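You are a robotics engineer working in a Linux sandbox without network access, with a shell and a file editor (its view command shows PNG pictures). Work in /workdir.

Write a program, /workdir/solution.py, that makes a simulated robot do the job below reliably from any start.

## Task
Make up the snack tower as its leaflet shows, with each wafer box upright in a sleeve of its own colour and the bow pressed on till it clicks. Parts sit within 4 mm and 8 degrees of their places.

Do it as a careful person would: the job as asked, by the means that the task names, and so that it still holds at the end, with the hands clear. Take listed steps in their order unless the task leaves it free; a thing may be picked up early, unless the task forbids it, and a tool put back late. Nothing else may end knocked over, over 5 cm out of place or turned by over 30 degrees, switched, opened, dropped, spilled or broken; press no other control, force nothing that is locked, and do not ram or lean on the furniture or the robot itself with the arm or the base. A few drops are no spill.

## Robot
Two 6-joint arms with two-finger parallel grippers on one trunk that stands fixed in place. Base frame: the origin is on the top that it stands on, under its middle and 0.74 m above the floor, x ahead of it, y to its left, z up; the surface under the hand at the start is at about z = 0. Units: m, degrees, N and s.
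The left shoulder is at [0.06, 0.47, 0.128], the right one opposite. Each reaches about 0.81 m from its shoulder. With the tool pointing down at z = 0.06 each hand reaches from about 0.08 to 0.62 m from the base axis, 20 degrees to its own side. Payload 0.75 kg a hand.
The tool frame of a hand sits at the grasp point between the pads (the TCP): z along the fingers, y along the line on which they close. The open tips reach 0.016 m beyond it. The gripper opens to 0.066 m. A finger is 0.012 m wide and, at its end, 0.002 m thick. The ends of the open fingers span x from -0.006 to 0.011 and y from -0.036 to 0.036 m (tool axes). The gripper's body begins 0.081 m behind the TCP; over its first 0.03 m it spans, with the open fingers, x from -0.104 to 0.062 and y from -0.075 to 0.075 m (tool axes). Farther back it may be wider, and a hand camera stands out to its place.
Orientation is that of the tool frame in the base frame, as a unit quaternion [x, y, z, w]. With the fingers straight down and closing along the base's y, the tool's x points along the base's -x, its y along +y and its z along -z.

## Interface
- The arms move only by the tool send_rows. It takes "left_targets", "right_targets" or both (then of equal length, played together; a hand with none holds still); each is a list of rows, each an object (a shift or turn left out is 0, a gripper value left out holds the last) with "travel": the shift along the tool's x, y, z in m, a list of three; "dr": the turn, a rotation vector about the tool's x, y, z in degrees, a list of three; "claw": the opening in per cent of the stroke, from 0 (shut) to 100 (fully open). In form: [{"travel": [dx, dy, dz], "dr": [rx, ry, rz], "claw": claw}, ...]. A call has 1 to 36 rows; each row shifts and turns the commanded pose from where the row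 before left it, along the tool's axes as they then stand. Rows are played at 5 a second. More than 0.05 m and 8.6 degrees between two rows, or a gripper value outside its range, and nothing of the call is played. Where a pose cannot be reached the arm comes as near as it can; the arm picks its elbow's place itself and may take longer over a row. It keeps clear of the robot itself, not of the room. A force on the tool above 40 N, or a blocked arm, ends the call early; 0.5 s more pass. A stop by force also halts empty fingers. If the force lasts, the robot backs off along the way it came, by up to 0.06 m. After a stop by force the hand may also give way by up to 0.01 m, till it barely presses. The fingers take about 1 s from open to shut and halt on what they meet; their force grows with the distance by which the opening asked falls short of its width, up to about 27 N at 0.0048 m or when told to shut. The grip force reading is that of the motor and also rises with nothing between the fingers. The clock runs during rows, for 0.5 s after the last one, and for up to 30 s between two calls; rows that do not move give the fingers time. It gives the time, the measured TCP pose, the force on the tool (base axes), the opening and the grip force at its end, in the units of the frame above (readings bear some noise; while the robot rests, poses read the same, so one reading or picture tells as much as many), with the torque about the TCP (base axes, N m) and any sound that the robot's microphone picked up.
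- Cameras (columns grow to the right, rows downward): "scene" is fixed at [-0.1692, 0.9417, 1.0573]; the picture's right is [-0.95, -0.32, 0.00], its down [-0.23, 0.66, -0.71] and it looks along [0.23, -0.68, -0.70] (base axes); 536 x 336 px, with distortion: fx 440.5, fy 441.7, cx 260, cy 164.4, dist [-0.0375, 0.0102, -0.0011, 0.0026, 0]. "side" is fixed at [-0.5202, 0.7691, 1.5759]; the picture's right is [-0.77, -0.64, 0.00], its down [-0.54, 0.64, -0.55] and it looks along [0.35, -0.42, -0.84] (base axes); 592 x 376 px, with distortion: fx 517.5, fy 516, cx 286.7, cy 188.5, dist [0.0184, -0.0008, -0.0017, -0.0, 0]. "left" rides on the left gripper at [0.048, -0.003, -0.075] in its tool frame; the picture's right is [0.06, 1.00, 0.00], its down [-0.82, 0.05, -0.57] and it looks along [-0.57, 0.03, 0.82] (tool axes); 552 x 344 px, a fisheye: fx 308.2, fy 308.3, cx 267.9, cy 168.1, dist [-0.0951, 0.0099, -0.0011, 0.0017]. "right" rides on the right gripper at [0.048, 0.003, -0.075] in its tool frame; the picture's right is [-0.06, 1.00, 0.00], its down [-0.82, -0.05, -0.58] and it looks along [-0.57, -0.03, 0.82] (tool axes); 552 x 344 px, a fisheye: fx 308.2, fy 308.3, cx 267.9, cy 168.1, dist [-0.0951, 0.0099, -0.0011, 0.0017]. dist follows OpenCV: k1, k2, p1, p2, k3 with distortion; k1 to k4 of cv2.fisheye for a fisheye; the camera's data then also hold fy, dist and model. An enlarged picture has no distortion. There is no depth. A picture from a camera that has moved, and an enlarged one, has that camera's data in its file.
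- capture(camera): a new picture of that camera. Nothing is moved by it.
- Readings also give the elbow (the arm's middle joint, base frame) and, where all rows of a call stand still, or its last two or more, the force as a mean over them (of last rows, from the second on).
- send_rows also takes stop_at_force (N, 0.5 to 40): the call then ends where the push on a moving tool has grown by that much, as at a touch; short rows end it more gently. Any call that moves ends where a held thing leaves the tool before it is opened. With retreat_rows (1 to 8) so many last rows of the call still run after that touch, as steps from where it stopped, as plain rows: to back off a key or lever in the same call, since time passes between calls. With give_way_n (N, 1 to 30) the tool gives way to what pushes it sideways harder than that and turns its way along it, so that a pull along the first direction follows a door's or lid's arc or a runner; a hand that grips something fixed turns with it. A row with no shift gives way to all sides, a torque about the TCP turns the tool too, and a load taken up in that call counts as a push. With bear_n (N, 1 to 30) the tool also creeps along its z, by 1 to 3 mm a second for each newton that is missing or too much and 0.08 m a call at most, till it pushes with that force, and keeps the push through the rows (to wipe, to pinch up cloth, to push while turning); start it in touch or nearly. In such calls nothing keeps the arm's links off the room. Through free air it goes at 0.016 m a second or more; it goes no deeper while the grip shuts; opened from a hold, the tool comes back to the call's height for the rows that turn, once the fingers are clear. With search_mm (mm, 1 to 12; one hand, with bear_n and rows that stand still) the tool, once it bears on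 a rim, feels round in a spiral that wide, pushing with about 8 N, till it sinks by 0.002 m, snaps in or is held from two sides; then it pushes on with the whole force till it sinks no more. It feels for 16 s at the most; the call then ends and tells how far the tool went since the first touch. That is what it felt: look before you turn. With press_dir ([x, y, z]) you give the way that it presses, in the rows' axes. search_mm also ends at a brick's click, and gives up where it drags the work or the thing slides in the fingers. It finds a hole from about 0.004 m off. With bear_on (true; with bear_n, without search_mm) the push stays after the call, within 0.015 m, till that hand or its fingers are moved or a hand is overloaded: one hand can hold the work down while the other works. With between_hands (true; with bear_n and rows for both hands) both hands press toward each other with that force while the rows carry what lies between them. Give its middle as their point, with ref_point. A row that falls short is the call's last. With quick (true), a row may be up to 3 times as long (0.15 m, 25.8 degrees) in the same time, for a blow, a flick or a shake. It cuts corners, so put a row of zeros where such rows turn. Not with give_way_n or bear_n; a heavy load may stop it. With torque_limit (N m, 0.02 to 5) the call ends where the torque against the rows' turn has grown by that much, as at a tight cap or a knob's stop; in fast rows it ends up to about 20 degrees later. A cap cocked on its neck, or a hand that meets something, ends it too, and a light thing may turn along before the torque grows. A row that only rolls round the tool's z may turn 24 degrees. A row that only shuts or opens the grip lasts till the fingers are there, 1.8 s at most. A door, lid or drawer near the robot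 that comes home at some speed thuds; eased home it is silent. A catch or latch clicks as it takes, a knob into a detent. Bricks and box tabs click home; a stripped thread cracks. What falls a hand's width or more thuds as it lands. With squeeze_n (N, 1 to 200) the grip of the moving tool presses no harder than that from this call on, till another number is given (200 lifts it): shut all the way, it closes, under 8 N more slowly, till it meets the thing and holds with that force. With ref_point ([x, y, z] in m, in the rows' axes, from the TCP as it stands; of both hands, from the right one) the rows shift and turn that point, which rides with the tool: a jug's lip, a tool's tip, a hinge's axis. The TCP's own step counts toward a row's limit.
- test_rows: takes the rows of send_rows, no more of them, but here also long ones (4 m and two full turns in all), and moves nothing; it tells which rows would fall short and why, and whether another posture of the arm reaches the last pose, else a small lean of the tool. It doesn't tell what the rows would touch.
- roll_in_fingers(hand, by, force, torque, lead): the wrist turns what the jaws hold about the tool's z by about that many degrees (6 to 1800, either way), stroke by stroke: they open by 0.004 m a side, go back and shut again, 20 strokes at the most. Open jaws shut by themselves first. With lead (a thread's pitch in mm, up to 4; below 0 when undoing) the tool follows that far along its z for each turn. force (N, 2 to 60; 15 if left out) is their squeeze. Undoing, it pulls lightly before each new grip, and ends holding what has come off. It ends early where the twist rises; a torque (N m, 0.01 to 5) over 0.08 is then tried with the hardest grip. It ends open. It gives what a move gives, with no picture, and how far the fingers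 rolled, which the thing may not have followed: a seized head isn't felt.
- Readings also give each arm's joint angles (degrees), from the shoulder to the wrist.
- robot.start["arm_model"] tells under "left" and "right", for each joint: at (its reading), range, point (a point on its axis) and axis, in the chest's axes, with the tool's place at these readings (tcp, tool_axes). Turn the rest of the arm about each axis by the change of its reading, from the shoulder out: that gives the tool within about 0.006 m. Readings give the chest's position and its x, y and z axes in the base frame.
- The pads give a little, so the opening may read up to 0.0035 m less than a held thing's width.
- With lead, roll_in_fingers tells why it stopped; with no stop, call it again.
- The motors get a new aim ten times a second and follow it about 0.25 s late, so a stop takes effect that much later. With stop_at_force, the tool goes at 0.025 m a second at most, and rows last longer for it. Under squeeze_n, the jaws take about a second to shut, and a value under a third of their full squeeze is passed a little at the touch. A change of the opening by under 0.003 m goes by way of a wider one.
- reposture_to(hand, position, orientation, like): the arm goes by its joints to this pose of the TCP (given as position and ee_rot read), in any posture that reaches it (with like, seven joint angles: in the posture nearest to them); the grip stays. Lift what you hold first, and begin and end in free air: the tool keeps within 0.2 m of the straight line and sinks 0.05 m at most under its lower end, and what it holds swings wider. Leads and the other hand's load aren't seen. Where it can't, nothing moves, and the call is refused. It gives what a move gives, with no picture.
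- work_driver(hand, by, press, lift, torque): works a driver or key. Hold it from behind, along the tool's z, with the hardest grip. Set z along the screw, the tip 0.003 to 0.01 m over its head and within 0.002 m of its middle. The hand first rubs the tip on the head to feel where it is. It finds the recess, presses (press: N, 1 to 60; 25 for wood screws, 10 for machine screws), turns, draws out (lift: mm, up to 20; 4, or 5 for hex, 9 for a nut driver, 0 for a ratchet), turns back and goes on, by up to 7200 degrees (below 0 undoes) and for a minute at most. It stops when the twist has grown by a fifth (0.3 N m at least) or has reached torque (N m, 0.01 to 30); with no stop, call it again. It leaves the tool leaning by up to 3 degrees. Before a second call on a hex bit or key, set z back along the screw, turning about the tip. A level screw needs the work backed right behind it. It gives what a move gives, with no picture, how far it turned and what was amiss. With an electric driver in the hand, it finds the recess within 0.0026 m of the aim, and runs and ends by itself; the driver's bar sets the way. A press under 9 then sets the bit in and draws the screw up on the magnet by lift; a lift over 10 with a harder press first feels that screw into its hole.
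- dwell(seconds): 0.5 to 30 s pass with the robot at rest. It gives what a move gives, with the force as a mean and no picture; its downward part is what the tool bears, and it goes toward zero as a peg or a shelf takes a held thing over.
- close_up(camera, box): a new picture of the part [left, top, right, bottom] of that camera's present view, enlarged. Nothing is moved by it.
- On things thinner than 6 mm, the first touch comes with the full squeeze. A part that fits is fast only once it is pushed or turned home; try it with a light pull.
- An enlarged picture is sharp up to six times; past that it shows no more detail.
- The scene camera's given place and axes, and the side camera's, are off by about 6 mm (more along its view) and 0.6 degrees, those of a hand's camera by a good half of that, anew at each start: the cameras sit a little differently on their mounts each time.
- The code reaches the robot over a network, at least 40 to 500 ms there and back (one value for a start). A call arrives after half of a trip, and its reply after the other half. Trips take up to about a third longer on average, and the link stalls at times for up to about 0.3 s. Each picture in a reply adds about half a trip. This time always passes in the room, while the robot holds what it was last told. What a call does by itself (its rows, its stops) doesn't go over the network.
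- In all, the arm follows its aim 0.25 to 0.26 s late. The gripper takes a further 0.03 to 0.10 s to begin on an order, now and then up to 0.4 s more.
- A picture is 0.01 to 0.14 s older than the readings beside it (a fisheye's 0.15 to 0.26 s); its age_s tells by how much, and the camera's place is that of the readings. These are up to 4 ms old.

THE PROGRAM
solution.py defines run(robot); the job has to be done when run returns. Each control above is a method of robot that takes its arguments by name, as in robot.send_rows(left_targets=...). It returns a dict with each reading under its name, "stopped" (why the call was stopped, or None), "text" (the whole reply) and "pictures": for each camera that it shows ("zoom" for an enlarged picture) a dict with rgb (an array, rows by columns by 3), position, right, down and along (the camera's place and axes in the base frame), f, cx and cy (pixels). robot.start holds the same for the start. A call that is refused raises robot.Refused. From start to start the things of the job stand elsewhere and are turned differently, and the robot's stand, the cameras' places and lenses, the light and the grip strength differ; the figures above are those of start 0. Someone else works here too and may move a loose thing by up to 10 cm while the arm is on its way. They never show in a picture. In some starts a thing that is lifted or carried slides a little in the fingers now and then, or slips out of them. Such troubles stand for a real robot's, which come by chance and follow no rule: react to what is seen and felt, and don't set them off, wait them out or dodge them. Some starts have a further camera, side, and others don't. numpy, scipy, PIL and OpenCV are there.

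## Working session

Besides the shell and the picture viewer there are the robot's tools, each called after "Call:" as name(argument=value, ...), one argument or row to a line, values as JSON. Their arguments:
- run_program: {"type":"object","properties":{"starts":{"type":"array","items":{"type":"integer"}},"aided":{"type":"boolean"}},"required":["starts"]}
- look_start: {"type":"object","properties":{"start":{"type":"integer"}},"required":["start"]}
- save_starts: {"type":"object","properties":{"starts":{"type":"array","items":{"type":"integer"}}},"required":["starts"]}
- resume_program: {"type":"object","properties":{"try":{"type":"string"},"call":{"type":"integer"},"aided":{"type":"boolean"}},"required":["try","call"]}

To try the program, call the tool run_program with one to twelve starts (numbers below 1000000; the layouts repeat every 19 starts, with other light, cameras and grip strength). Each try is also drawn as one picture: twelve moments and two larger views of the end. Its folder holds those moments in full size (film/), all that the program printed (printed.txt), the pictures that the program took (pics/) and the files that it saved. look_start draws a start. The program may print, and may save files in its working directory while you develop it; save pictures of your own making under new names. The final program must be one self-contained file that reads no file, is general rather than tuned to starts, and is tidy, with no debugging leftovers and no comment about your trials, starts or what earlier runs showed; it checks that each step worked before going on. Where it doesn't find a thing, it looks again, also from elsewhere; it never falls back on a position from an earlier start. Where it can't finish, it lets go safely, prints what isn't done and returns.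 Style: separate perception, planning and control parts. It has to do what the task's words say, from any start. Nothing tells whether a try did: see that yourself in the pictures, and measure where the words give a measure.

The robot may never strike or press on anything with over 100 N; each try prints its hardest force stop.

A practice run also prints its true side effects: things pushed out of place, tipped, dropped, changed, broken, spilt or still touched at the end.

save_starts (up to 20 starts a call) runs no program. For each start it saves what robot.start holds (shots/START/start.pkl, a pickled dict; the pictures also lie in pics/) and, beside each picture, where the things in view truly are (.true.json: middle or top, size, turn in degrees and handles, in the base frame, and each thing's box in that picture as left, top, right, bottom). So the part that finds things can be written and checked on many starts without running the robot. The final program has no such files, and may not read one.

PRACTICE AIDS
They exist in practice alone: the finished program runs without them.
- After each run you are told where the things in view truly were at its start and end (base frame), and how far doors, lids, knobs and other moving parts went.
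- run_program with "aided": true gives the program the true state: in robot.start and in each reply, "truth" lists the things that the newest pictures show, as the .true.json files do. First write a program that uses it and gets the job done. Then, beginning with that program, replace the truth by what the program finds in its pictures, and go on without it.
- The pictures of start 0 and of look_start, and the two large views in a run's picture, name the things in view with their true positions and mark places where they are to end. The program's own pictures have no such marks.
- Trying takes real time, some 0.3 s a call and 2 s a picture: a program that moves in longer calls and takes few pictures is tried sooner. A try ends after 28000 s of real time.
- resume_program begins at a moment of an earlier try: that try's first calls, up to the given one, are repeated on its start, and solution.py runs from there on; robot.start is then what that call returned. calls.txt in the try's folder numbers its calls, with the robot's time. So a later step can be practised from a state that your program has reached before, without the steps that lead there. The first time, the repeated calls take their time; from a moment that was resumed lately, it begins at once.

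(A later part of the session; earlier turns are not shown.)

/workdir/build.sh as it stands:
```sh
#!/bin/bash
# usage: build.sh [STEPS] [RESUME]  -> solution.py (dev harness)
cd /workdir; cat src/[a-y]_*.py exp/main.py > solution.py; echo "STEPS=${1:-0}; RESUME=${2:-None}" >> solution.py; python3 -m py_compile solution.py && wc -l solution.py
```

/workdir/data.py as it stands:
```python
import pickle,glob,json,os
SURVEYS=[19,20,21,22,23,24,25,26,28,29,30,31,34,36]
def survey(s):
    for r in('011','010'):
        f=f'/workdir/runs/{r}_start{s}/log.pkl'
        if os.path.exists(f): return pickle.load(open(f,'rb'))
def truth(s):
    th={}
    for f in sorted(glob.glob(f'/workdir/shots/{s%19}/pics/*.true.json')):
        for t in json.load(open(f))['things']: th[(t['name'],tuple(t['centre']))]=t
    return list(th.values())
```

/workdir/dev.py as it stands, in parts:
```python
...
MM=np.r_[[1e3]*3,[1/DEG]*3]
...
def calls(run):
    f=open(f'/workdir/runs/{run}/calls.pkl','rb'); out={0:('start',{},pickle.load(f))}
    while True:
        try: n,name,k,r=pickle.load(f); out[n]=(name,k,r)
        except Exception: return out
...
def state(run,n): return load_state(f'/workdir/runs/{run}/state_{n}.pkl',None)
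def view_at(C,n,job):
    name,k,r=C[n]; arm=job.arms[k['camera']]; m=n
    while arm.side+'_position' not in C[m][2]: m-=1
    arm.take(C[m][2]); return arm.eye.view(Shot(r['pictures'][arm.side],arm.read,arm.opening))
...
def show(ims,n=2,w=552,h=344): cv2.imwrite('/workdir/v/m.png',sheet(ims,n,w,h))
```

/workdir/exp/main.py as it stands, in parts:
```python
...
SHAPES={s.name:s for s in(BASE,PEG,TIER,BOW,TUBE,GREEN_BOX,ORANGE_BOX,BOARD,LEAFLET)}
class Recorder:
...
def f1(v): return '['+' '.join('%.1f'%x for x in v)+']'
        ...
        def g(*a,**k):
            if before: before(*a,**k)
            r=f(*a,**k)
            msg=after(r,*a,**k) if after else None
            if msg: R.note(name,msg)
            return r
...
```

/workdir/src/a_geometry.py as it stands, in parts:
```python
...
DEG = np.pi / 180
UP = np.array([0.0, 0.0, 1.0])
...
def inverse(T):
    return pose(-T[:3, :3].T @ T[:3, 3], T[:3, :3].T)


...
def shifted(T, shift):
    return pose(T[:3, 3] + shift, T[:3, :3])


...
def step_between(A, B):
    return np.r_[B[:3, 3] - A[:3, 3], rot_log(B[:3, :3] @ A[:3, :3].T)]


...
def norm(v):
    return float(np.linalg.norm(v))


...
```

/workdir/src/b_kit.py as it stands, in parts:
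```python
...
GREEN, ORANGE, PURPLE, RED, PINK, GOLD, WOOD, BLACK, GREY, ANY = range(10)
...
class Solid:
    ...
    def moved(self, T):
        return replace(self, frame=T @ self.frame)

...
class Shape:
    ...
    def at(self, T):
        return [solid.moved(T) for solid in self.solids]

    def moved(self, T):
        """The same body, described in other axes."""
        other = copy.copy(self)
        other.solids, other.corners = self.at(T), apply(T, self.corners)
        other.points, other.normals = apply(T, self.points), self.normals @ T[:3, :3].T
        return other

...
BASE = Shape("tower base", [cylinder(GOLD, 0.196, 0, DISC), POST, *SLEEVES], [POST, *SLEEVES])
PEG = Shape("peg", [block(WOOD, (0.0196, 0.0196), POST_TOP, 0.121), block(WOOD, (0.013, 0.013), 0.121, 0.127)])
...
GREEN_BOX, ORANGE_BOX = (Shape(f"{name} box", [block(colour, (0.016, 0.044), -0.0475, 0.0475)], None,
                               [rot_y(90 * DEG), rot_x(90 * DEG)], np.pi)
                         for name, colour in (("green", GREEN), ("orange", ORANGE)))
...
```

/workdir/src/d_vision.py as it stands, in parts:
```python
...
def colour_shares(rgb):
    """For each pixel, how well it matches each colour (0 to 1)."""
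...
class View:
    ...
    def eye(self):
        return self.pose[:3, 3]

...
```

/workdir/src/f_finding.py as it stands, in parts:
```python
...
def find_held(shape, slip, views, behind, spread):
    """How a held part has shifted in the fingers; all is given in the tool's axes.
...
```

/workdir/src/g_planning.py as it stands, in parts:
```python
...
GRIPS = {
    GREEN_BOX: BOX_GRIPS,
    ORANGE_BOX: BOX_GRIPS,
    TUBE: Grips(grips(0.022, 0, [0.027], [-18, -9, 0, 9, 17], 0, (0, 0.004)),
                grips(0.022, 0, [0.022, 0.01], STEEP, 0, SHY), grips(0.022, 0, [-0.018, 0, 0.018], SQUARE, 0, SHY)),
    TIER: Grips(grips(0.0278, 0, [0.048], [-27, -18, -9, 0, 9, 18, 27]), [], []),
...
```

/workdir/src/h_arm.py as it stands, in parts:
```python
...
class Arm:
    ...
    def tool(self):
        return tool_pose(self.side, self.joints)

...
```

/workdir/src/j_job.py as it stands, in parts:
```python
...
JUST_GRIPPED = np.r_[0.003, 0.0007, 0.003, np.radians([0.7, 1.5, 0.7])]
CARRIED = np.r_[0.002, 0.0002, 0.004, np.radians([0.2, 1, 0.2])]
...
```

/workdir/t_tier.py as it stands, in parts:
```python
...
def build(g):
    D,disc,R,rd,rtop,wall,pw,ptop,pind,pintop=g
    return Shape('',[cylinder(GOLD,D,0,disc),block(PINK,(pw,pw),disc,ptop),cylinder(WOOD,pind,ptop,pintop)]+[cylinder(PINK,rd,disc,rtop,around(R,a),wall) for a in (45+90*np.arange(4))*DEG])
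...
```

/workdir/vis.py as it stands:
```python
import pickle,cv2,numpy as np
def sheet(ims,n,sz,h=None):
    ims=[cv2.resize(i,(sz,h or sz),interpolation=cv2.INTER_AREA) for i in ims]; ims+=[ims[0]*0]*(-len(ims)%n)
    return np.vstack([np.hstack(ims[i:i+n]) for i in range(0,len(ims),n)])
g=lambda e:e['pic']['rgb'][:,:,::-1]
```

```bash
cd /workdir && cat > t1.py <<'EOF'
from dev import *
UNSEEN=SHAPES['whatever may be there']=PEG
def test(run,st,shape,w,lean,ns):
    C=CC[run]; job=state(run,st); base=shifted(job.world.base.pose,-UP*.002)
    grip=min(GRIPS[shape].fitting,key=lambda g:abs(g.width-w/1e3)*1e3+abs(np.arctan2(g.tool[2,0],-g.tool[2,2])/DEG-lean))
    S=shape.moved(inverse(grip.tool)); slip=np.eye(4)
    for i,n in enumerate(ns):
        v=view_at(C,n,job); inw=inverse(v.tool); t0=time.time()
        f=find_held(S,slip,[v.moved(inw)],[s.moved(inw) for s in BASE.at(base)],CARRIED if i else JUST_GRIPPED); slip=f.pose
        T=v.tool@slip@inverse(grip.tool); t=min(C[n][2]['truth'],key=lambda t:norm(t['centre']-T[:3,3]))
        print(n,'q%.2f n%d'%(f.quality,f.samples),f1(step_between(np.eye(4),slip)*MM),'err',f1((T[:3,3]-t['centre'])*1e3),'tilt %.1f/%d'%(np.arccos(T[2,2])/DEG,t['tilt']),'%.1fs'%(time.time()-t0))
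    print()
CC={r:calls(r) for r in('014_start4','014_start12')}
test('014_start4',62,ORANGE_BOX,44,0,[73,75,78])
test('014_start4',196,ORANGE_BOX,44,0,[207,209,211,222])
test('014_start4',235,GREEN_BOX,16,4,[245,247,254,256,258,261])
test('014_start4',445,GREEN_BOX,16,4,[457,459,461,463,468,475])
test('014_start12',115,GREEN_BOX,16,4,[125,127,130,138,141,153])
test('014_start12',192,GREEN_BOX,16,4,[203,205,208,210,217,225])
test('014_start12',268,GREEN_BOX,16,4,[278,280,283,292,294,302])
for n in (448,449,450): print([t for t in CC['014_start12'][n][2]['truth'] if t['name']=='wafer box' and t['centre'][0]>.38], CC['014_start12'][n][2]['right_position'])
EOF
export OMP_NUM_THREADS=1 OPENBLAS_NUM_THREADS=1; python3 t1.py
```

```text
73 q0.78 n46 [-1.5 0.0 -0.6 0.0 0.1 0.2] err [2.6 1.7 -3.4] tilt 0.3/0 0.0s
75 q0.60 n22 [-1.5 0.1 -0.9 -0.0 -0.6 0.2] err [3.4 0.5 -3.0] tilt 0.6/0 0.2s
78 q0.65 n22 [-1.5 0.1 -0.8 -0.0 -0.5 0.2] err [3.8 -0.0 -2.7] tilt 7.8/8 0.2s

207 q0.90 n46 [-0.6 0.1 -0.8 -0.2 0.6 0.3] err [2.3 -0.6 -3.0] tilt 0.7/0 0.0s
209 q0.77 n14 [-0.4 0.0 -1.1 -0.2 1.3 0.3] err [2.7 -0.3 -2.3] tilt 1.5/1 0.0s
211 q0.56 n17 [-0.8 0.1 -0.6 -0.2 1.2 0.3] err [2.8 0.2 -2.7] tilt 6.6/8 0.2s
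222 q0.71 n17 [-0.7 0.2 -1.4 -0.4 2.1 0.4] err [2.9 -0.5 -2.8] tilt 1.8/3 0.0s

245 q0.81 n51 [-0.9 0.2 -2.9 0.4 0.1 -0.1] err [3.0 2.3 -4.7] tilt 0.4/0 0.0s
247 q0.71 n19 [-0.9 0.2 -2.9 0.4 0.2 -0.1] err [3.1 0.0 -1.9] tilt 0.2/1 0.0s
254 q0.69 n23 [-1.0 0.1 -3.9 0.4 0.0 -0.1] err [3.0 0.0 -1.7] tilt 2.8/2 0.2s
256 q0.67 n28 [-1.0 0.1 -3.9 0.4 -0.0 -0.1] err [3.1 -0.2 -2.2] tilt 5.5/6 0.2s
258 q0.60 n30 [-1.0 0.1 -3.9 0.4 -0.0 -0.1] err [3.2 0.0 -2.1] tilt 9.0/9 0.2s
261 q0.79 n50 [-1.0 0.2 -3.8 0.2 -0.2 -0.0] err [3.4 1.3 -3.5] tilt 12.1/12 0.0s

457 q0.77 n51 [0.3 0.0 -0.7 -0.4 0.4 0.3] err [2.6 2.2 -3.2] tilt 0.6/0 0.0s
459 q0.81 n21 [0.3 0.0 -0.8 -0.4 -0.1 0.2] err [2.9 -0.2 -1.8] tilt 0.6/1 0.0s
461 q0.82 n24 [0.3 0.0 -0.9 -0.4 -0.1 0.2] err [2.4 0.5 -2.4] tilt 3.7/4 0.0s
463 q0.85 n28 [0.3 0.0 -0.9 -0.4 0.0 0.2] err [2.6 0.3 -2.8] tilt 7.3/8 0.0s
468 q0.76 n29 [0.1 -0.1 -1.0 -0.4 1.2 0.2] err [3.1 -0.1 -2.2] tilt 7.7/8 0.0s
475 q0.68 n51 [-0.1 -0.0 -0.9 -0.5 1.3 0.2] err [3.0 2.4 -3.1] tilt 10.0/10 0.2s

125 q0.85 n51 [-0.5 -0.1 -2.4 -0.8 0.4 -0.2] err [-3.8 1.5 -1.9] tilt 0.5/1 0.0s
127 q0.66 n20 [-0.8 0.1 -0.3 -0.8 0.4 -0.2] err [1.0 1.5 -1.8] tilt 0.1/1 0.2s
130 q0.57 n19 [-0.8 0.0 -0.2 -0.8 0.3 -0.2] err [0.5 1.8 -2.1] tilt 3.6/4 0.2s
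138 q0.51 n29 [-1.8 0.3 -1.1 -0.8 1.5 -0.2] err [-0.0 0.9 -1.9] tilt 4.3/2 0.2s
141 q0.61 n20 [-1.9 0.4 -0.9 -0.8 1.4 -0.3] err [-1.0 1.2 -2.1] tilt 3.1/0 0.2s
153 q0.45 n51 [-0.4 0.8 -2.7 -0.5 -3.5 -0.2] err [-0.8 1.2 -1.8] tilt 10.2/9 0.2s

203 q0.87 n51 [-0.6 0.1 -0.3 0.1 -0.2 -0.4] err [-3.5 1.3 -1.5] tilt 0.4/0 0.0s
205 q0.69 n17 [-0.8 0.0 4.5 0.1 -0.0 -0.4] err [0.2 2.6 -1.1] tilt 0.3/0 0.2s
208 q0.65 n19 [-0.9 0.0 4.6 0.1 -0.0 -0.4] err [0.1 2.9 -1.2] tilt 3.3/4 0.2s
210 q0.61 n23 [-0.9 0.0 4.5 0.1 0.1 -0.4] err [-0.3 2.3 -1.8] tilt 5.6/6 0.2s
217 q0.54 n25 [-1.0 -0.3 1.2 0.0 12.4 -0.4] err [-5.8 -0.8 1.4] tilt 8.6/6 0.2s
225 q0.36 n49 [-1.2 -0.7 1.0 0.1 9.3 -0.4] err [-6.6 5.2 0.1] tilt 5.0/8 0.2s

278 q0.89 n51 [-0.2 0.0 -1.6 -0.3 0.4 -0.0] err [-3.8 1.8 -2.1] tilt 0.5/0 0.0s
280 q0.77 n22 [-0.2 -0.0 -1.6 -0.3 0.1 -0.1] err [0.8 2.1 -1.7] tilt 0.6/1 0.0s
283 q0.64 n19 [-0.2 0.0 -1.7 -0.3 -0.0 -0.1] err [0.6 2.7 -2.0] tilt 3.9/4 0.2s
292 q0.40 n23 [-0.5 -0.1 -3.5 -0.4 1.4 -0.1] err [0.4 2.1 -5.3] tilt 3.2/5 0.2s
294 q0.51 n29 [-0.4 -0.4 -6.9 -0.5 2.5 -0.0] err [-0.0 1.2 -1.9] tilt 6.0/8 0.2s
302 q0.61 n50 [-2.5 -0.3 -7.3 -1.5 4.7 -0.0] err [-2.7 1.7 -4.2] tilt 7.3/8 0.2s

[{'name': 'wafer box', 'centre': [0.416, -0.009, 0.057], 'size': [0.044, 0.016, 0.095], 'yaw': -44.0, 'tilt': 0, 'foot_top_z': [0.009, 0.104]}] [0.4303, -0.0074, 0.0837]
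[{'name': 'wafer box', 'centre': [0.419, -0.012, 0.057], 'size': [0.044, 0.016, 0.095], 'yaw': -46.0, 'tilt': 1, 'foot_top_z': [0.009, 0.105]}] [0.4306, -0.0076, 0.084]
[{'name': 'wafer box', 'centre': [0.398, -0.051, 0.017], 'size': [0.044, 0.016, 0.095], 'yaw': -36.0, 'tilt': 90, 'foot_top_z': [0.009, 0.025]}] [0.4311, -0.0076, 0.1142]
```

```bash
cd /workdir
./build.sh '(1,2,3)'
```

```text
2039 solution.py
```

Call:
run_program(
  starts=[4,12,18],
  aided=true,
)

```text
start 4: the program ran to its end; ended at 963 s after 382 calls; force stops 1, the hardest at 40 N; side effects: none; picture: runs/015_start4/film.png
truly, at the start (base frame, m): tower base middle [0.188, -0.007, 0.073], turned -103.0 degrees; wafer box middle [0.257, 0.269, 0.057], turned -155.0 degrees; wafer box middle [0.351, -0.008, 0.057], turned 99.0 degrees; wafer box middle [0.162, 0.157, 0.057], turned 80.0 degrees; wafer box middle [0.338, 0.22, 0.057], turned 58.0 degrees; wafer box middle [0.396, -0.117, 0.057], turned -154.0 degrees; wafer box middle [0.446, 0.175, 0.057], turned 79.0 degrees; upper tier middle [0.364, -0.26, 0.046], turned -90.0 degrees; sweet tube middle [0.078, -0.18, 0.038], turned 117.0 degrees; sweet tube middle [0.076, -0.269, 0.038], turned -66.0 degrees; sweet tube middle [0.415, -0.066, 0.047], turned -68.0 degrees; sweet tube middle [0.118, -0.359, 0.038], turned -166.0 degrees; ribbon bow middle [0.267, 0.155, 0.033], turned 12.0 degrees; tower kit board middle [0.309, -0.035, 0.011], turned -90.0 degrees; tower leaflet middle [0.579, -0.026, 0.133], turned -91.0 degrees; yellow duster middle [0.365, 0.435, 0.014]
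truly, at the end (base frame, m): tower base middle [0.188, -0.007, 0.073], turned -103.0 degrees; wafer box middle [0.257, 0.269, 0.057], turned -155.0 degrees; wafer box middle [0.351, -0.008, 0.057], turned 99.0 degrees; wafer box middle [0.162, 0.157, 0.057], turned 80.0 degrees; wafer box middle [0.338, 0.22, 0.057], turned 58.0 degrees; wafer box middle [0.412, -0.102, 0.057], turned -157.0 degrees; wafer box middle [0.446, 0.175, 0.057], turned 79.0 degrees; upper tier middle [0.188, -0.006, 0.156], turned 77.0 degrees; sweet tube middle [0.078, -0.18, 0.038], turned 117.0 degrees; sweet tube middle [0.076, -0.269, 0.038], turned -66.0 degrees; sweet tube middle [0.415, -0.066, 0.047], turned -68.0 degrees; sweet tube middle [0.118, -0.359, 0.038], turned -166.0 degrees; ribbon bow middle [0.267, 0.155, 0.033], turned 12.0 degrees; yellow duster middle [0.365, 0.435, 0.014]; red dishcloth middle [0.398, -0.514, 0.019]

start 12: the program ran to its end; ended at 847 s after 363 calls; force stops 0; side effects: none; picture: runs/015_start12/film.png
truly, at the start (base frame, m): tower base middle [0.192, -0.011, 0.073], turned 19.0 degrees; wafer box middle [0.357, 0.052, 0.057], turned 128.0 degrees; wafer box middle [0.338, 0.269, 0.057], turned 73.0 degrees; wafer box middle [0.451, 0.26, 0.057], turned 80.0 degrees; wafer box middle [0.104, 0.294, 0.048], turned -64.0 degrees; wafer box middle [0.416, -0.009, 0.057], turned -44.0 degrees; wafer box middle [0.24, 0.19, 0.057], turned -13.0 degrees; upper tier middle [0.364, -0.26, 0.046], turned -90.0 degrees; sweet tube middle [0.21, -0.42, 0.038], turned 4.0 degrees; sweet tube middle [0.436, -0.135, 0.047], turned -41.0 degrees; sweet tube middle [0.114, -0.176, 0.038], turned -26.0 degrees; sweet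 tube middle [0.197, -0.313, 0.047], turned -18.0 degrees; ribbon bow middle [0.17, 0.353, 0.024], turned 79.0 degrees; red dishcloth middle [0.398, -0.514, 0.019]; yellow duster middle [0.365, 0.435, 0.014]; tower kit board middle [0.309, -0.035, 0.011], turned -90.0 degrees
truly, at the end (base frame, m): tower base middle [0.107, 0.104, 0.069], turned -1.0 degrees; wafer box middle [0.357, 0.052, 0.057], turned 128.0 degrees; wafer box middle [0.338, 0.269, 0.057], turned 73.0 degrees; wafer box middle [0.451, 0.26, 0.057], turned 80.0 degrees; wafer box middle [0.104, 0.294, 0.048], turned -64.0 degrees; wafer box middle [0.416, -0.009, 0.057], turned -44.0 degrees; wafer box middle [0.241, 0.19, 0.057], turned -13.0 degrees; upper tier middle [0.295, 0.466, 0.045], turned 85.0 degrees; sweet tube middle [0.21, -0.42, 0.038], turned 4.0 degrees; sweet tube middle [0.436, -0.135, 0.047], turned -41.0 degrees; sweet tube middle [0.114, -0.176, 0.038], turned -26.0 degrees; sweet tube middle [0.197, -0.313, 0.047], turned -19.0 degrees; ribbon bow middle [0.289, 0.465, 0.094], turned -121.0 degrees; yellow duster middle [0.373, 0.437, 0.008]; red dishcloth middle [0.398, -0.514, 0.019]

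start 18: the program ran to its end; ended at 984 s after 404 calls; force stops 1, the hardest at 48 N; side effects: st bow is still touched; picture: runs/015_start18/film.png
truly, at the start (base frame, m): tower base middle [0.288, 0.038, 0.073], turned 81.0 degrees; wafer box middle [0.449, 0.359, 0.048], turned -6.0 degrees; wafer box middle [0.228, 0.382, 0.048], turned -64.0 degrees; wafer box middle [0.173, 0.364, 0.048], turned -1.0 degrees; wafer box middle [0.507, 0.129, 0.057], turned 91.0 degrees; wafer box middle [0.225, 0.25, 0.057], turned 35.0 degrees; wafer box middle [0.137, 0.242, 0.048], turned -134.0 degrees; upper tier middle [0.416, -0.231, 0.046], turned -2.0 degrees; sweet tube middle [0.127, -0.295, 0.038], turned 170.0 degrees; sweet tube middle [0.287, -0.116, 0.047], turned 47.0 degrees; sweet tube middle [0.227, -0.351, 0.038], turned -16.0 degrees; sweet tube middle [0.174, -0.303, 0.038], turned -142.0 degrees; ribbon bow middle [0.455, 0.062, 0.033], turned 92.0 degrees; tower kit board middle [0.359, 0.015, 0.011], turned -90.0 degrees; yellow duster middle [0.415, 0.485, 0.014]; tower leaflet middle [0.63, 0.068, 0.133], turned -90.0 degrees
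truly, at the end (base frame, m): tower base middle [0.132, 0.077, 0.069], turned 42.0 degrees; wafer box middle [0.449, 0.359, 0.048], turned -6.0 degrees; wafer box middle [0.228, 0.382, 0.048], turned -64.0 degrees; wafer box middle [0.173, 0.364, 0.048], turned -1.0 degrees; wafer box middle [0.507, 0.129, 0.057], turned 91.0 degrees; wafer box middle [0.225, 0.25, 0.057], turned 35.0 degrees; wafer box middle [0.137, 0.242, 0.048], turned -134.0 degrees; upper tier middle [0.128, 0.077, 0.152], turned 132.0 degrees; sweet tube middle [0.127, -0.295, 0.038], turned 170.0 degrees; sweet tube middle [0.287, -0.116, 0.047], turned 47.0 degrees; sweet tube middle [0.227, -0.351, 0.038], turned -16.0 degrees; sweet tube middle [0.174, -0.303, 0.038], turned -142.0 degrees; ribbon bow middle [0.122, 0.083, 0.203], turned -84.0 degrees; tower kit board middle [0.359, 0.015, 0.011], turned -90.0 degrees; red dishcloth middle [0.448, -0.464, 0.019]; orange t-shirt middle [0.12, -0.746, 0.026]
```

```bash
cd /workdir && for s in 4 12; do echo == $s; grep -v "^$" runs/015_start$s/log.txt | cut -c1-190 | head -60; done
```

```text
== 4
#62 t155 c14 calibrate ['[-0.4 0.3 -0.0 1.9 -0.6 -2.8]', '[1.6 0.3 -0.1 -3.8 -1.6 -0.8]']
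#62 t155 c33 take_stock base [190.9 -7.5 8.7] -102.2; gr[450.2 178.0 56.5] gr[355.5 -7.6 56.5] gr[340.3 220.8 56.5] or[260.2 270.6 56.5] or[400.8 -116.9 56.5] or[164.1 156.7 56.5] tu[122.4 -
#62 t155 c33 next_move ==== right up[369.0 -260.7 45.5] w28 lean0 cost0.5 -> [191.2 -7.6 119.0] seat
#65 t185 c33 confirm up[369.0 -260.7 45.5] True q0.64 n187 [-1.9 0.3 -1.2 0.2 0.1 -0.0]
#69 t191 c33 lower left 0.5 drift [0.4 1.0] F[0.7 0.7 3.7]
#70 t193 c33 set_fingers 0.0 -> 27.4 F18.2
#72 t195 c34 find_held q0.63 n132 [-0.5 0.1 -1.4 -0.0 -0.2 -0.2] from [-0.5 0.0 -1.3 0.0 -0.2 0.0]
#74 t200 c35 find_held q0.59 n132 [-0.4 0.1 -1.5 0.0 -0.4 -0.2] from [-0.5 0.1 -1.4 -0.0 -0.2 -0.2]
#77 t208 c36 PRINT Looking again: the tower base does not show where it was.
#92 t234 c37 lower left -8.5 drift [0.5 -1.5] F[5.8 5.6 -0.6]
#133 t328 c59 confirm or[260.2 270.6 56.5] True q0.71 n163 [0.3 0.3 -0.8 -0.6 -0.1 -2.2]
#133 t328 c60 confirm tu[122.4 -361.5 38.0] True q0.62 n162 [0.6 0.0 -1.6 -0.3 0.2 -4.9]
#133 t328 c63 take_stock base [191.1 -7.9 9.2] -102.5; gr[449.9 176.5 56.5] gr[354.6 -8.1 56.5] gr[342.0 221.5 56.5] or[260.4 270.9 56.5] or[415.9 -102.1 56.5] or[164.8 156.7 56.5] tu[123.0 
#133 t328 c63 next_move ==== right up[349.3 -192.4 45.5] w28 lean0 cost0.5 -> [191.1 -7.6 119.5] seat
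#136 t348 c64 confirm up[349.3 -192.4 45.5] True q0.63 n194 [-1.9 -0.7 -0.8 0.2 0.0 -0.2]
#140 t354 c64 lower left 0.5 drift [-0.6 0.2] F[1.4 1.2 4.3]
#141 t356 c64 set_fingers 0.0 -> 27.3 F19.0
#143 t358 c64 find_held q0.57 n132 [-0.3 -0.0 -0.6 -0.1 0.4 0.0] from [-0.3 0.0 -0.8 0.0 0.4 0.0]
#145 t363 c65 find_held q0.50 n132 [-0.3 -0.0 -0.6 -0.1 0.4 0.1] from [-0.3 -0.0 -0.6 -0.1 0.4 0.0]
#148 t371 c67 sight_host q0.58 n145 [-0.6 3.2 -2.0 0.1 -0.1 0.2]
#150 t380 c69 PRINT Looking again: the tower base does not show where it was.
#160 t398 c70 lower left -0.4 drift [0.5 0.6] F[-0.9 -1.0 21.9]
#201 t498 c92 take_stock base [190.8 -7.9 8.2] -102.2; gr[448.9 177.4 56.5] gr[354.1 -7.3 56.5] gr[342.2 221.4 56.5] or[260.8 269.7 56.5] or[415.8 -101.7 56.5] or[164.2 156.7 56.5] tu[120.5 
#201 t498 c92 next_move ==== right up[316.6 -151.4 45.5] w28 lean0 cost0.5 -> [190.8 -7.8 118.5] seat
#204 t515 c93 confirm up[316.6 -151.4 45.5] True q0.58 n195 [-0.4 -1.4 -0.5 0.3 -0.0 -0.3]
#211 t525 c93 STOP send_rows stopped in row 2 (right hand): the force on the tool passed its limit at 40 N (the readings are from after the stop); the commanded pose is now the measured one
#211 t525 c93 PRINT Looking again: the right arm stopped: stopped in row 2 (right hand): the force on the tool passed its limit at 40 N (the readings are from after the stop); the commanded 
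#253 t621 c121 take_stock base [190.7 -7.5 7.6] -102.2; gr[450.5 176.3 56.5] gr[354.6 -8.0 56.5] gr[341.2 222.0 56.5] or[258.9 270.8 56.5] or[415.4 -102.0 56.5] or[163.7 158.2 56.5] tu[121.4
#253 t621 c121 next_move ==== right up[306.5 -142.0 45.5] w28 lean0 cost0.5 -> [190.8 -7.0 117.9] seat
#256 t646 c122 confirm up[306.5 -142.0 45.5] True q0.70 n185 [-2.1 0.4 -0.5 0.2 0.1 0.1]
#260 t652 c122 lower left -0.1 drift [1.6 2.2] F[1.2 1.2 2.9]
#262 t655 c122 set_fingers 0.0 -> 27.4 F18.1
#264 t657 c122 find_held q0.62 n134 [0.1 -0.0 -0.3 -0.3 -0.4 -0.1] from [0.1 0.0 -0.3 0.0 -0.4 0.0]
#266 t663 c123 find_held q0.48 n133 [0.1 -0.0 -0.3 -0.3 -0.4 -0.1] from [0.1 -0.0 -0.3 -0.3 -0.4 -0.1]
#269 t671 c125 sight_host q0.61 n144 [-0.2 2.6 -0.7 -0.0 -0.1 -0.2]
#271 t680 c127 sight_host q0.52 n42 [-3.3 5.8 4.7 -0.2 -0.1 -2.9]
#271 t680 c127 find_held q0.46 n379 [-3.1 0.9 1.3 -0.5 0.4 -0.6] from [0.1 -0.0 -0.3 -0.3 -0.4 -0.1]
#280 t691 c127 lower left 0.5 drift [0.7 0.3] F[2.5 11.6 4.0]
#281 t691 c128 find_held q0.46 n134 [0.1 0.1 -0.4 -0.2 -0.3 -0.3] from [-3.1 0.9 1.3 -0.5 0.4 -0.6]
#285 t700 c128 check_seated q0.60 n179 miss [-0.0 -1.8 1.4] TRUE upper tier [188.0 -6.0 156.0] y77.0 t0
#285 t700 c128 next_move ==== left bo[269.2 157.7 32.0] w40 lean-8 cost0.5 -> [190.8 -9.4 182.3] seat
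#289 t711 c129 confirm bo[269.2 157.7 32.0] False q0.33 n35 [-1.5 -0.6 -0.5 -0.0 -0.0 1.7]
#289 t711 c129 PRINT Looking again: the bow does not show where it was.
#330 t805 c153 confirm bo[269.2 157.7 32.0] False q0.33 n314 [1.1 -2.4 -1.4 0.2 0.0 0.2]
#330 t805 c155 take_stock base [191.2 -7.2 7.3] -102.4; gr[450.7 177.1 56.5] gr[354.6 -6.4 56.5] gr[342.3 221.7 56.5] or[260.6 269.9 56.5] or[416.7 -100.7 56.5] or[165.5 157.3 56.5] tu[122.9
#330 t805 c156 next_move ==== left bo[270.5 155.4 32.0] w40 lean-8 cost0.5 -> [191.9 -7.9 182.0] seat
#333 t830 c157 confirm bo[270.5 155.4 32.0] False q0.33 n35 [0.8 0.3 -0.8 0.1 0.2 0.1]
#333 t830 c157 PRINT Looking again: the bow does not show where it was.
#374 t932 c183 confirm bo[270.5 155.4 32.0] False q0.34 n322 [-1.0 1.5 -1.9 0.1 -0.0 -3.9]
#374 t932 c183 confirm bo[192.2 -6.8 206.1] False q0.07 n167 [19.6 4.4 -1.3 0.0 -0.4 -6.6]
#374 t932 c184 take_stock base [190.4 -6.1 8.4] -102.2; gr[449.2 177.1 56.5] gr[353.7 -7.4 56.5] gr[341.2 221.7 56.5] or[259.8 270.5 56.5] or[416.0 -101.4 56.5] or[164.1 156.8 56.5] tu[122.9
#374 t932 c184 next_move ==== left bo[270.0 155.0 32.0] w40 lean-8 cost0.5 -> [191.9 -6.7 183.1] seat
#377 t954 c185 confirm bo[270.0 155.0 32.0] False q0.29 n35 [-2.8 0.1 -1.4 0.1 -0.2 -3.4]
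#377 t954 c185 PRINT Looking again: the bow does not show where it was.
#382 t963 c186 END 000000100000
== 12
#64 t139 c16 calibrate ['[0.9 -0.4 0.2 0.2 1.6 -1.4]', '[-0.6 -0.7 0.1 3.4 -1.4 2.0]']
#64 t139 c34 take_stock base [193.2 -8.7 8.7] 20.2; gr[99.7 295.1 47.5] gr[238.2 192.3 56.5] gr[334.3 272.9 56.5] or[357.9 58.1 56.5] or[415.8 -3.5 56.5] or[448.4 266.4 56.5] tu[217.0 -418.4
#64 t139 c34 next_move ==== right up[368.3 -255.7 45.5] w28 lean0 cost0.5 -> [192.9 -8.5 119.0] seat
#67 t171 c35 confirm up[368.3 -255.7 45.5] True q0.59 n196 [-1.6 -0.4 1.2 -0.1 -0.2 0.3]
#71 t176 c35 lower left -0.1 drift [-0.4 0.3] F[1.0 0.1 2.9]
#72 t178 c35 set_fingers 0.0 -> 27.3 F17.0
#74 t179 c36 find_held q0.56 n143 [-2.3 -0.1 -2.2 -0.1 -0.3 -0.1] from [-1.9 0.0 -2.0 0.0 -0.2 0.0]
#76 t185 c37 find_held q0.46 n143 [-2.0 -0.1 -2.3 -0.2 -0.5 -0.1] from [-2.3 -0.1 -2.2 -0.1 -0.3 -0.1]
#79 t192 c38 sight_host q0.68 n145 [0.8 0.6 0.5 -0.2 -0.1 -0.0]
#81 t201 c41 sight_host q0.56 n65 [0.5 1.1 -1.3 0.1 0.1 0.2]
#81 t201 c42 find_held q0.63 n411 [-5.4 1.7 -0.6 0.2 -0.2 -0.2] from [-2.0 -0.1 -2.3 -0.2 -0.5 -0.1]
#89 t210 c42 lower left 1.0 drift [0.0 0.4] F[1.8 5.6 2.7]
#90 t210 c42 find_held q0.45 n141 [-2.2 0.3 -2.3 0.2 -0.3 -0.2] from [-5.4 1.7 -0.6 0.2 -0.2 -0.2]
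#94 t219 c43 check_seated q0.49 n185 miss [1.2 -2.5 1.4] TRUE upper tier [192.0 -12.0 156.0] y19.0 t0
#94 t219 c43 next_move ==== left bo[164.5 355.2 23.0] w40 lean8 cost0.6 -> [194.3 -11.1 183.4] seat
#98 t228 c44 confirm bo[164.5 355.2 23.0] True q0.40 n37 [-1.8 0.3 3.3 0.1 -0.1 -7.1]
#102 t233 c44 lower left -0.4 drift [0.6 0.3] F[0.3 0.8 4.4]
#105 t237 c44 set_fingers 0.0 -> 39.8 F14.2
#107 t238 c45 find_held q0.21 n28 [-0.7 0.6 2.5 0.6 -0.2 0.1] from [-0.1 0.0 0.7 0.0 0.0 0.0]
#107 t238 c45 PRINT Looking again: the bow does not show in the fingers.
#116 t249 c45 lower left -3.9 drift [2.0 -0.6] F[-0.3 0.3 13.5]
#157 t335 c68 confirm bo[224.7 377.9 22.9] True q0.53 n150 [3.3 -0.3 -0.5 -0.1 0.0 5.6]
#157 t335 c69 take_stock base [191.9 -9.7 10.0] 20.2; gr[99.9 295.3 47.5] gr[237.5 192.5 56.5] gr[334.4 273.8 56.5] or[356.7 56.1 56.5] or[417.2 -4.2 56.5] or[448.9 266.3 56.5] tu[214.8 -418
#157 t335 c70 next_move ==== left bo[227.9 377.6 23.0] w40 lean-8 cost0.5 -> [192.1 -9.0 184.7] seat
#160 t356 c71 confirm bo[227.9 377.6 23.0] True q0.39 n35 [3.5 0.3 0.1 -0.2 0.0 7.2]
#164 t361 c71 lower left -1.8 drift [0.2 0.2] F[0.1 -1.2 3.5]
#165 t362 c71 set_fingers 0.0 -> 38.5 F13.8
#167 t364 c71 find_held q0.42 n23 [-1.2 -0.2 -0.9 -0.1 1.1 0.0] from [-0.6 0.0 -2.4 0.0 0.1 0.0]
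#169 t369 c72 find_held q0.38 n22 [-0.6 -0.2 -1.6 -0.1 1.2 0.0] from [-1.2 -0.2 -0.9 -0.1 1.1 0.0]
#172 t376 c74 sight_host q0.43 n104 [3.6 0.1 -3.5 0.1 -0.4 -0.1]
#174 t383 c76 sight_host q0.50 n150 [-0.0 0.7 -1.3 0.4 -0.3 0.0]
#174 t383 c76 find_held q0.23 n113 [-2.8 -2.5 -2.5 0.7 -0.9 -0.2] from [-0.6 -0.2 -1.6 -0.1 1.2 0.0]
#180 t390 c76 SOUND heard: snap
#180 t390 c76 lower left -2.2 drift [-2.0 0.1] F[2.8 -11.8 3.8]
#181 t390 c77 find_held q0.24 n25 [-3.8 -2.6 2.4 0.7 -0.5 -0.2] from [-2.8 -2.5 -2.5 0.7 -0.9 -0.2]
#181 t390 c77 PRINT Looking again: the bow does not show in the fingers.
#185 t401 c78 STOP send_rows stopped in row 10 (left hand): the held thing left the tool; the commanded pose is now the measured one
#185 t401 c78 PRINT Looking again: the left arm stopped: stopped in row 10 (left hand): the held thing left the tool; the commanded pose is now the measured one.
#190 t409 c78 SOUND heard: thud
#203 t432 c87 PRINT Looking again: the left arm finds no free way.
#245 t525 c107 confirm tu[115.8 -175.5 38.0] True q0.45 n197 [-0.0 0.1 1.5 -0.2 -0.1 0.9]
#245 t525 c108 confirm bo[106.8 101.3 207.6] False q0.07 n37 [0.0 -0.2 1.0 -0.3 0.1 0.0]
#245 t525 c110 take_stock base [107.3 104.5 9.9] -0.2; gr[99.1 295.2 47.5] gr[237.5 192.2 56.5] gr[334.5 273.0 56.5] or[355.8 56.0 56.5] or[415.8 -4.0 56.5] or[447.9 266.4 56.5] tu[215.5 -41
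#282 t631 c138 take_stock base [110.2 103.8 7.1] -0.4; gr[99.7 295.7 47.5] gr[238.3 191.3 56.5] gr[335.5 272.8 56.5] or[358.8 55.7 56.5] or[416.0 -3.8 56.5] or[449.5 266.7 56.5] tu[214.6 -41
#282 t631 c139 PRINT Looking again: no way is found to bring a upper tier to its place.
#323 t732 c155 confirm gr[99.7 295.7 47.5] True q0.61 n171 [0.7 0.5 -1.0 -0.4 -0.3 2.1]
#323 t732 c159 confirm up[107.1 104.6 154.5] False q0.08 n848 [-9.9 7.9 1.8 0.4 1.8 -7.2]
#323 t732 c162 take_stock base [109.0 104.6 7.7] -0.0; gr[100.5 296.1 47.5] gr[238.0 193.9 56.5] gr[334.5 274.5 56.5] or[359.0 57.4 56.5] or[417.8 -4.6 56.5] or[448.8 267.2 56.5] tu[217.4 -4
#359 t821 c195 take_stock base [110.4 104.2 7.7] -0.2; gr[101.1 295.6 47.5] gr[239.6 193.2 56.5] gr[335.3 273.5 56.5] or[359.1 56.7 56.5] or[418.0 -4.7 56.5] or[449.0 266.6 56.5] tu[213.3 -4
#359 t821 c195 PRINT Looking again: no way is found to bring a upper tier to its place.
#363 t847 c195 END 000000000000
```

```bash
cd /workdir && grep -v "^$" runs/015_start18/log.txt | cut -c1-170 | grep -v take_stock | head -50; cat > t1.py <<'EOF'
from dev import *
A=calls('015_start4'); B=calls('015_start12')
ims=[np.ascontiguousarray(list(C[n][2]['pictures'].values())[0]['rgb'][:,:,::-1]) for C,n in ((A,74),(A,77),(A,148),(A,150),(B,167),(B,169),(B,172),(B,174))]
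show(ims)
EOF
export OMP_NUM_THREADS=1 OPENBLAS_NUM_THREADS=1; python3 t1.py
```

```text
#70 t163 c19 calibrate ['[1.1 -0.1 -0.4 -1.8 1.2 0.5]', '[1.8 0.0 0.3 -4.6 -1.9 -2.7]']
#70 t163 c39 next_move ==== right up[419.0 -231.1 45.5] w28 lean-18 cost0.8 -> [288.8 36.6 118.3] seat
#73 t198 c39 confirm up[419.0 -231.1 45.5] True q0.76 n142 [-0.5 0.9 -1.0 0.2 0.2 -0.0]
#77 t204 c39 lower left -1.1 drift [-1.0 -0.6] F[1.2 1.4 2.3]
#78 t206 c39 set_fingers 0.0 -> 27.5 F17.7
#80 t208 c40 find_held q0.68 n129 [-1.1 -0.1 -1.3 -0.4 0.3 0.3] from [-0.7 0.0 -1.5 0.0 -0.1 0.0]
#82 t216 c41 find_held q0.48 n129 [-1.0 -0.0 -1.4 -0.3 0.2 0.2] from [-1.1 -0.1 -1.3 -0.4 0.3 0.3]
#85 t223 c43 sight_host q0.68 n122 [-0.7 0.1 1.3 -0.3 -0.2 -0.3]
#87 t231 c45 sight_host q0.52 n218 [0.1 0.5 1.0 -0.5 -0.1 0.0]
#87 t231 c45 find_held q0.54 n391 [-2.4 1.3 -2.0 0.3 -0.4 -0.1] from [-1.0 -0.0 -1.4 -0.3 0.2 0.2]
#94 t240 c45 lower left 2.4 drift [0.6 -0.5] F[2.2 4.7 10.5]
#95 t240 c46 find_held q0.46 n128 [-1.0 0.3 -1.4 -0.0 0.3 0.1] from [-2.4 1.3 -2.0 0.3 -0.4 -0.1]
#99 t248 c46 check_seated q0.57 n141 miss [0.3 -1.8 0.6] TRUE upper tier [289.0 38.0 156.0] y171.0 t0
#99 t248 c46 next_move ==== left bo[456.4 62.4 32.0] w40 lean-8 cost0.5 -> [289.1 34.5 181.9] seat
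#103 t260 c47 confirm bo[456.4 62.4 32.0] False q0.30 n35 [-1.5 1.6 -1.5 -0.0 -0.1 -44.0]
#103 t260 c47 PRINT Looking again: the bow does not show where it was.
#144 t356 c66 confirm gr[508.5 130.7 56.5] True q0.66 n199 [0.3 -1.0 1.6 -0.3 0.1 -3.0]
#144 t356 c66 confirm gr[135.1 239.4 47.5] True q0.57 n229 [-0.1 0.2 0.5 -0.1 -0.4 -1.6]
#144 t356 c66 confirm or[223.3 248.2 56.5] True q0.71 n239 [0.3 -0.2 0.3 -0.1 -0.4 0.9]
#144 t356 c67 confirm or[170.0 363.1 47.5] True q0.65 n247 [0.1 -0.5 1.0 0.0 0.1 1.6]
#144 t356 c69 confirm bo[456.4 62.4 32.0] False q0.35 n301 [-0.9 0.6 -0.4 0.1 0.1 -2.8]
#144 t356 c69 confirm bo[288.5 36.6 205.7] False q0.06 n94 [22.0 5.9 -2.1 0.4 -0.1 -8.1]
#144 t356 c70 next_move ==== left bo[455.1 62.9 32.0] w40 lean-8 cost0.6 -> [288.5 36.4 182.7] seat
#147 t374 c70 confirm bo[455.1 62.9 32.0] False q0.31 n35 [-1.0 0.5 0.4 0.0 -0.0 -6.5]
#147 t374 c70 PRINT Looking again: the bow does not show where it was.
#188 t456 c87 confirm gr[135.0 239.5 47.5] True q0.78 n290 [0.0 0.7 -0.3 -0.1 0.2 3.1]
#188 t456 c90 confirm bo[455.1 62.9 32.0] False q0.33 n355 [0.8 -0.4 1.1 0.2 0.2 -2.4]
#224 t543 c115 next_move ==== left bo[455.8 61.6 32.0] w40 lean8 cost0.5 -> [288.4 37.2 183.8] seat
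#227 t562 c116 confirm bo[455.8 61.6 32.0] True q0.40 n35 [0.1 -2.4 5.2 -0.0 0.0 3.7]
#231 t567 c116 lower left -1.1 drift [0.4 0.0] F[1.2 -1.2 2.7]
#232 t569 c116 set_fingers 0.0 -> 38.7 F13.3
#234 t571 c116 find_held q0.20 n25 [-0.2 0.2 -1.1 -0.2 1.2 -0.0] from [2.2 0.0 -5.1 0.0 0.5 0.0]
#234 t571 c116 PRINT Looking again: the bow does not show in the fingers.
#245 t593 c118 lower left -2.5 drift [-0.3 -2.5] F[0.2 2.2 12.5]
#286 t691 c135 confirm gr[507.2 129.0 56.5] True q0.60 n232 [1.3 0.9 0.6 -0.1 -0.2 0.0]
#286 t691 c138 confirm bo[289.0 36.1 205.8] False q0.06 n62 [-0.6 0.1 -0.9 0.5 0.1 0.0]
#286 t691 c139 next_move ==== left bo[108.1 98.3 23.0] w40 lean-8 cost0.5 -> [289.0 35.9 182.8] seat
#289 t708 c140 confirm bo[108.1 98.3 23.0] False q0.35 n35 [0.3 0.8 -2.1 -0.1 -0.1 -2.4]
#289 t708 c140 PRINT Looking again: the bow does not show where it was.
#330 t799 c161 confirm or[170.7 362.5 47.5] True q0.62 n233 [-0.9 -0.0 1.8 -0.1 0.2 0.1]
#330 t799 c163 confirm bo[288.5 37.0 206.9] False q0.08 n138 [1.5 1.1 -1.7 0.4 -0.2 0.0]
#330 t799 c164 next_move ==== left bo[107.1 98.3 23.0] w40 lean-8 cost0.5 -> [288.4 36.9 183.9] seat
#333 t819 c165 confirm bo[107.1 98.3 23.0] False q0.35 n36 [0.3 2.1 0.0 0.1 -0.0 -1.8]
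#333 t819 c165 PRINT Looking again: the bow does not show where it was.
#374 t911 c185 confirm or[169.8 362.5 47.5] True q0.69 n165 [1.5 0.5 1.0 -0.1 -0.2 -0.2]
#374 t911 c188 confirm bo[289.5 36.6 206.5] False q0.06 n62 [-59.8 -11.5 0.6 0.6 0.1 -7.9]
#374 t911 c188 next_move ==== left bo[108.2 97.8 23.0] w40 lean-8 cost0.5 -> [289.5 36.4 183.5] seat
#377 t930 c189 confirm bo[108.2 97.8 23.0] True q0.39 n35 [-0.5 2.6 -0.1 0.1 -0.0 -5.3]
#382 t936 c189 lower left -0.6 drift [0.3 -0.1] F[0.5 -1.0 3.5]
#383 t938 c189 set_fingers 0.0 -> 38.0 F13.2
```

View /workdir/v/m.png

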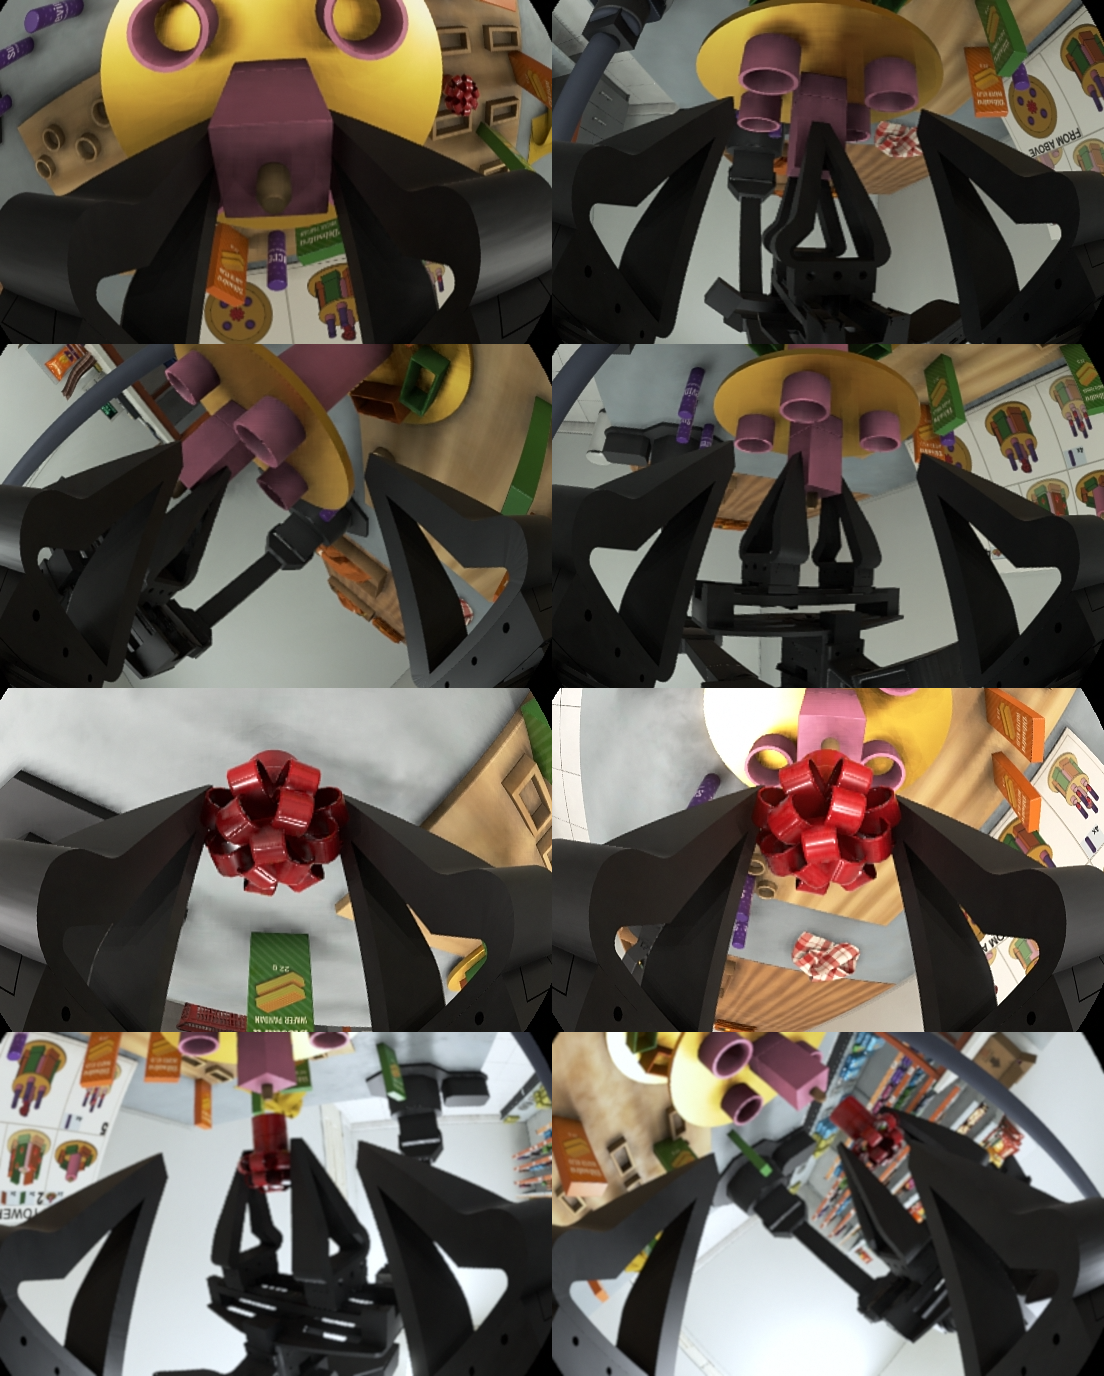

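```bash
cd /workdir && grep -v "^$" runs/015_start18/log.txt | cut -c1-170 | tail -12; cat > t1.py <<'EOF'
from dev import *
A=calls('015_start18'); B=calls('015_start12')
ims=[]
for C,ns in ((B,(172,174)),(A,[n for n in range(386,396) if A[n][0]=='capture'])):
  for n in ns:
    rgb=list(C[n][2]['pictures'].values())[0]['rgb']; sh=colour_shares(np.float32(rgb/255))[...,RED]>.5
    lab,_=ndimage.label(ndimage.binary_closing(sh,iterations=3)); k=np.argmax(np.bincount(lab.ravel())[1:])+1; y,x=np.array(ndimage.center_of_mass(lab==k)).astype(int)
    if C[n][1]['camera']=='left': continue
    P=np.pad(rgb,((80,80),(80,80),(0,0))); ims.append(cv2.resize(np.ascontiguousarray(P[y:y+160,x:x+160,::-1][::-1,::-1]),(400,400),interpolation=cv2.INTER_CUBIC)); print(n)
show(ims,2,400,400)
EOF
export OMP_NUM_THREADS=1 OPENBLAS_NUM_THREADS=1; python3 t1.py
```

```text
  File "solution.py", line 1834, in put_down
    self.go(arm, shifted(place @ load.grip.tool, UP * 0.025))
    ~~~~~~~^^^^^^^^^^^^^^^^^^^^^^^^^^^^^^^^^^^^^^^^^^^^^^^^^^
  File "solution.py", line 1673, in go
    arm.follow(path)
    ~~~~~~~~~~^^^^^^
  File "solution.py", line 1389, in follow
    self.send(rows[first:first + 36])
    ~~~~~~~~~^^^^^^^^^^^^^^^^^^^^^^^^
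  File "solution.py", line 1378, in send
    raise Trouble(f"the {self.side} arm stopped: {self.reply['stopped']}")
<run_path>.Trouble: the left arm stopped: stopped in row 11 (left hand): the force on the tool passed its limit at 48 N (the readings are from after the stop); the comman
172
174
390
392
```

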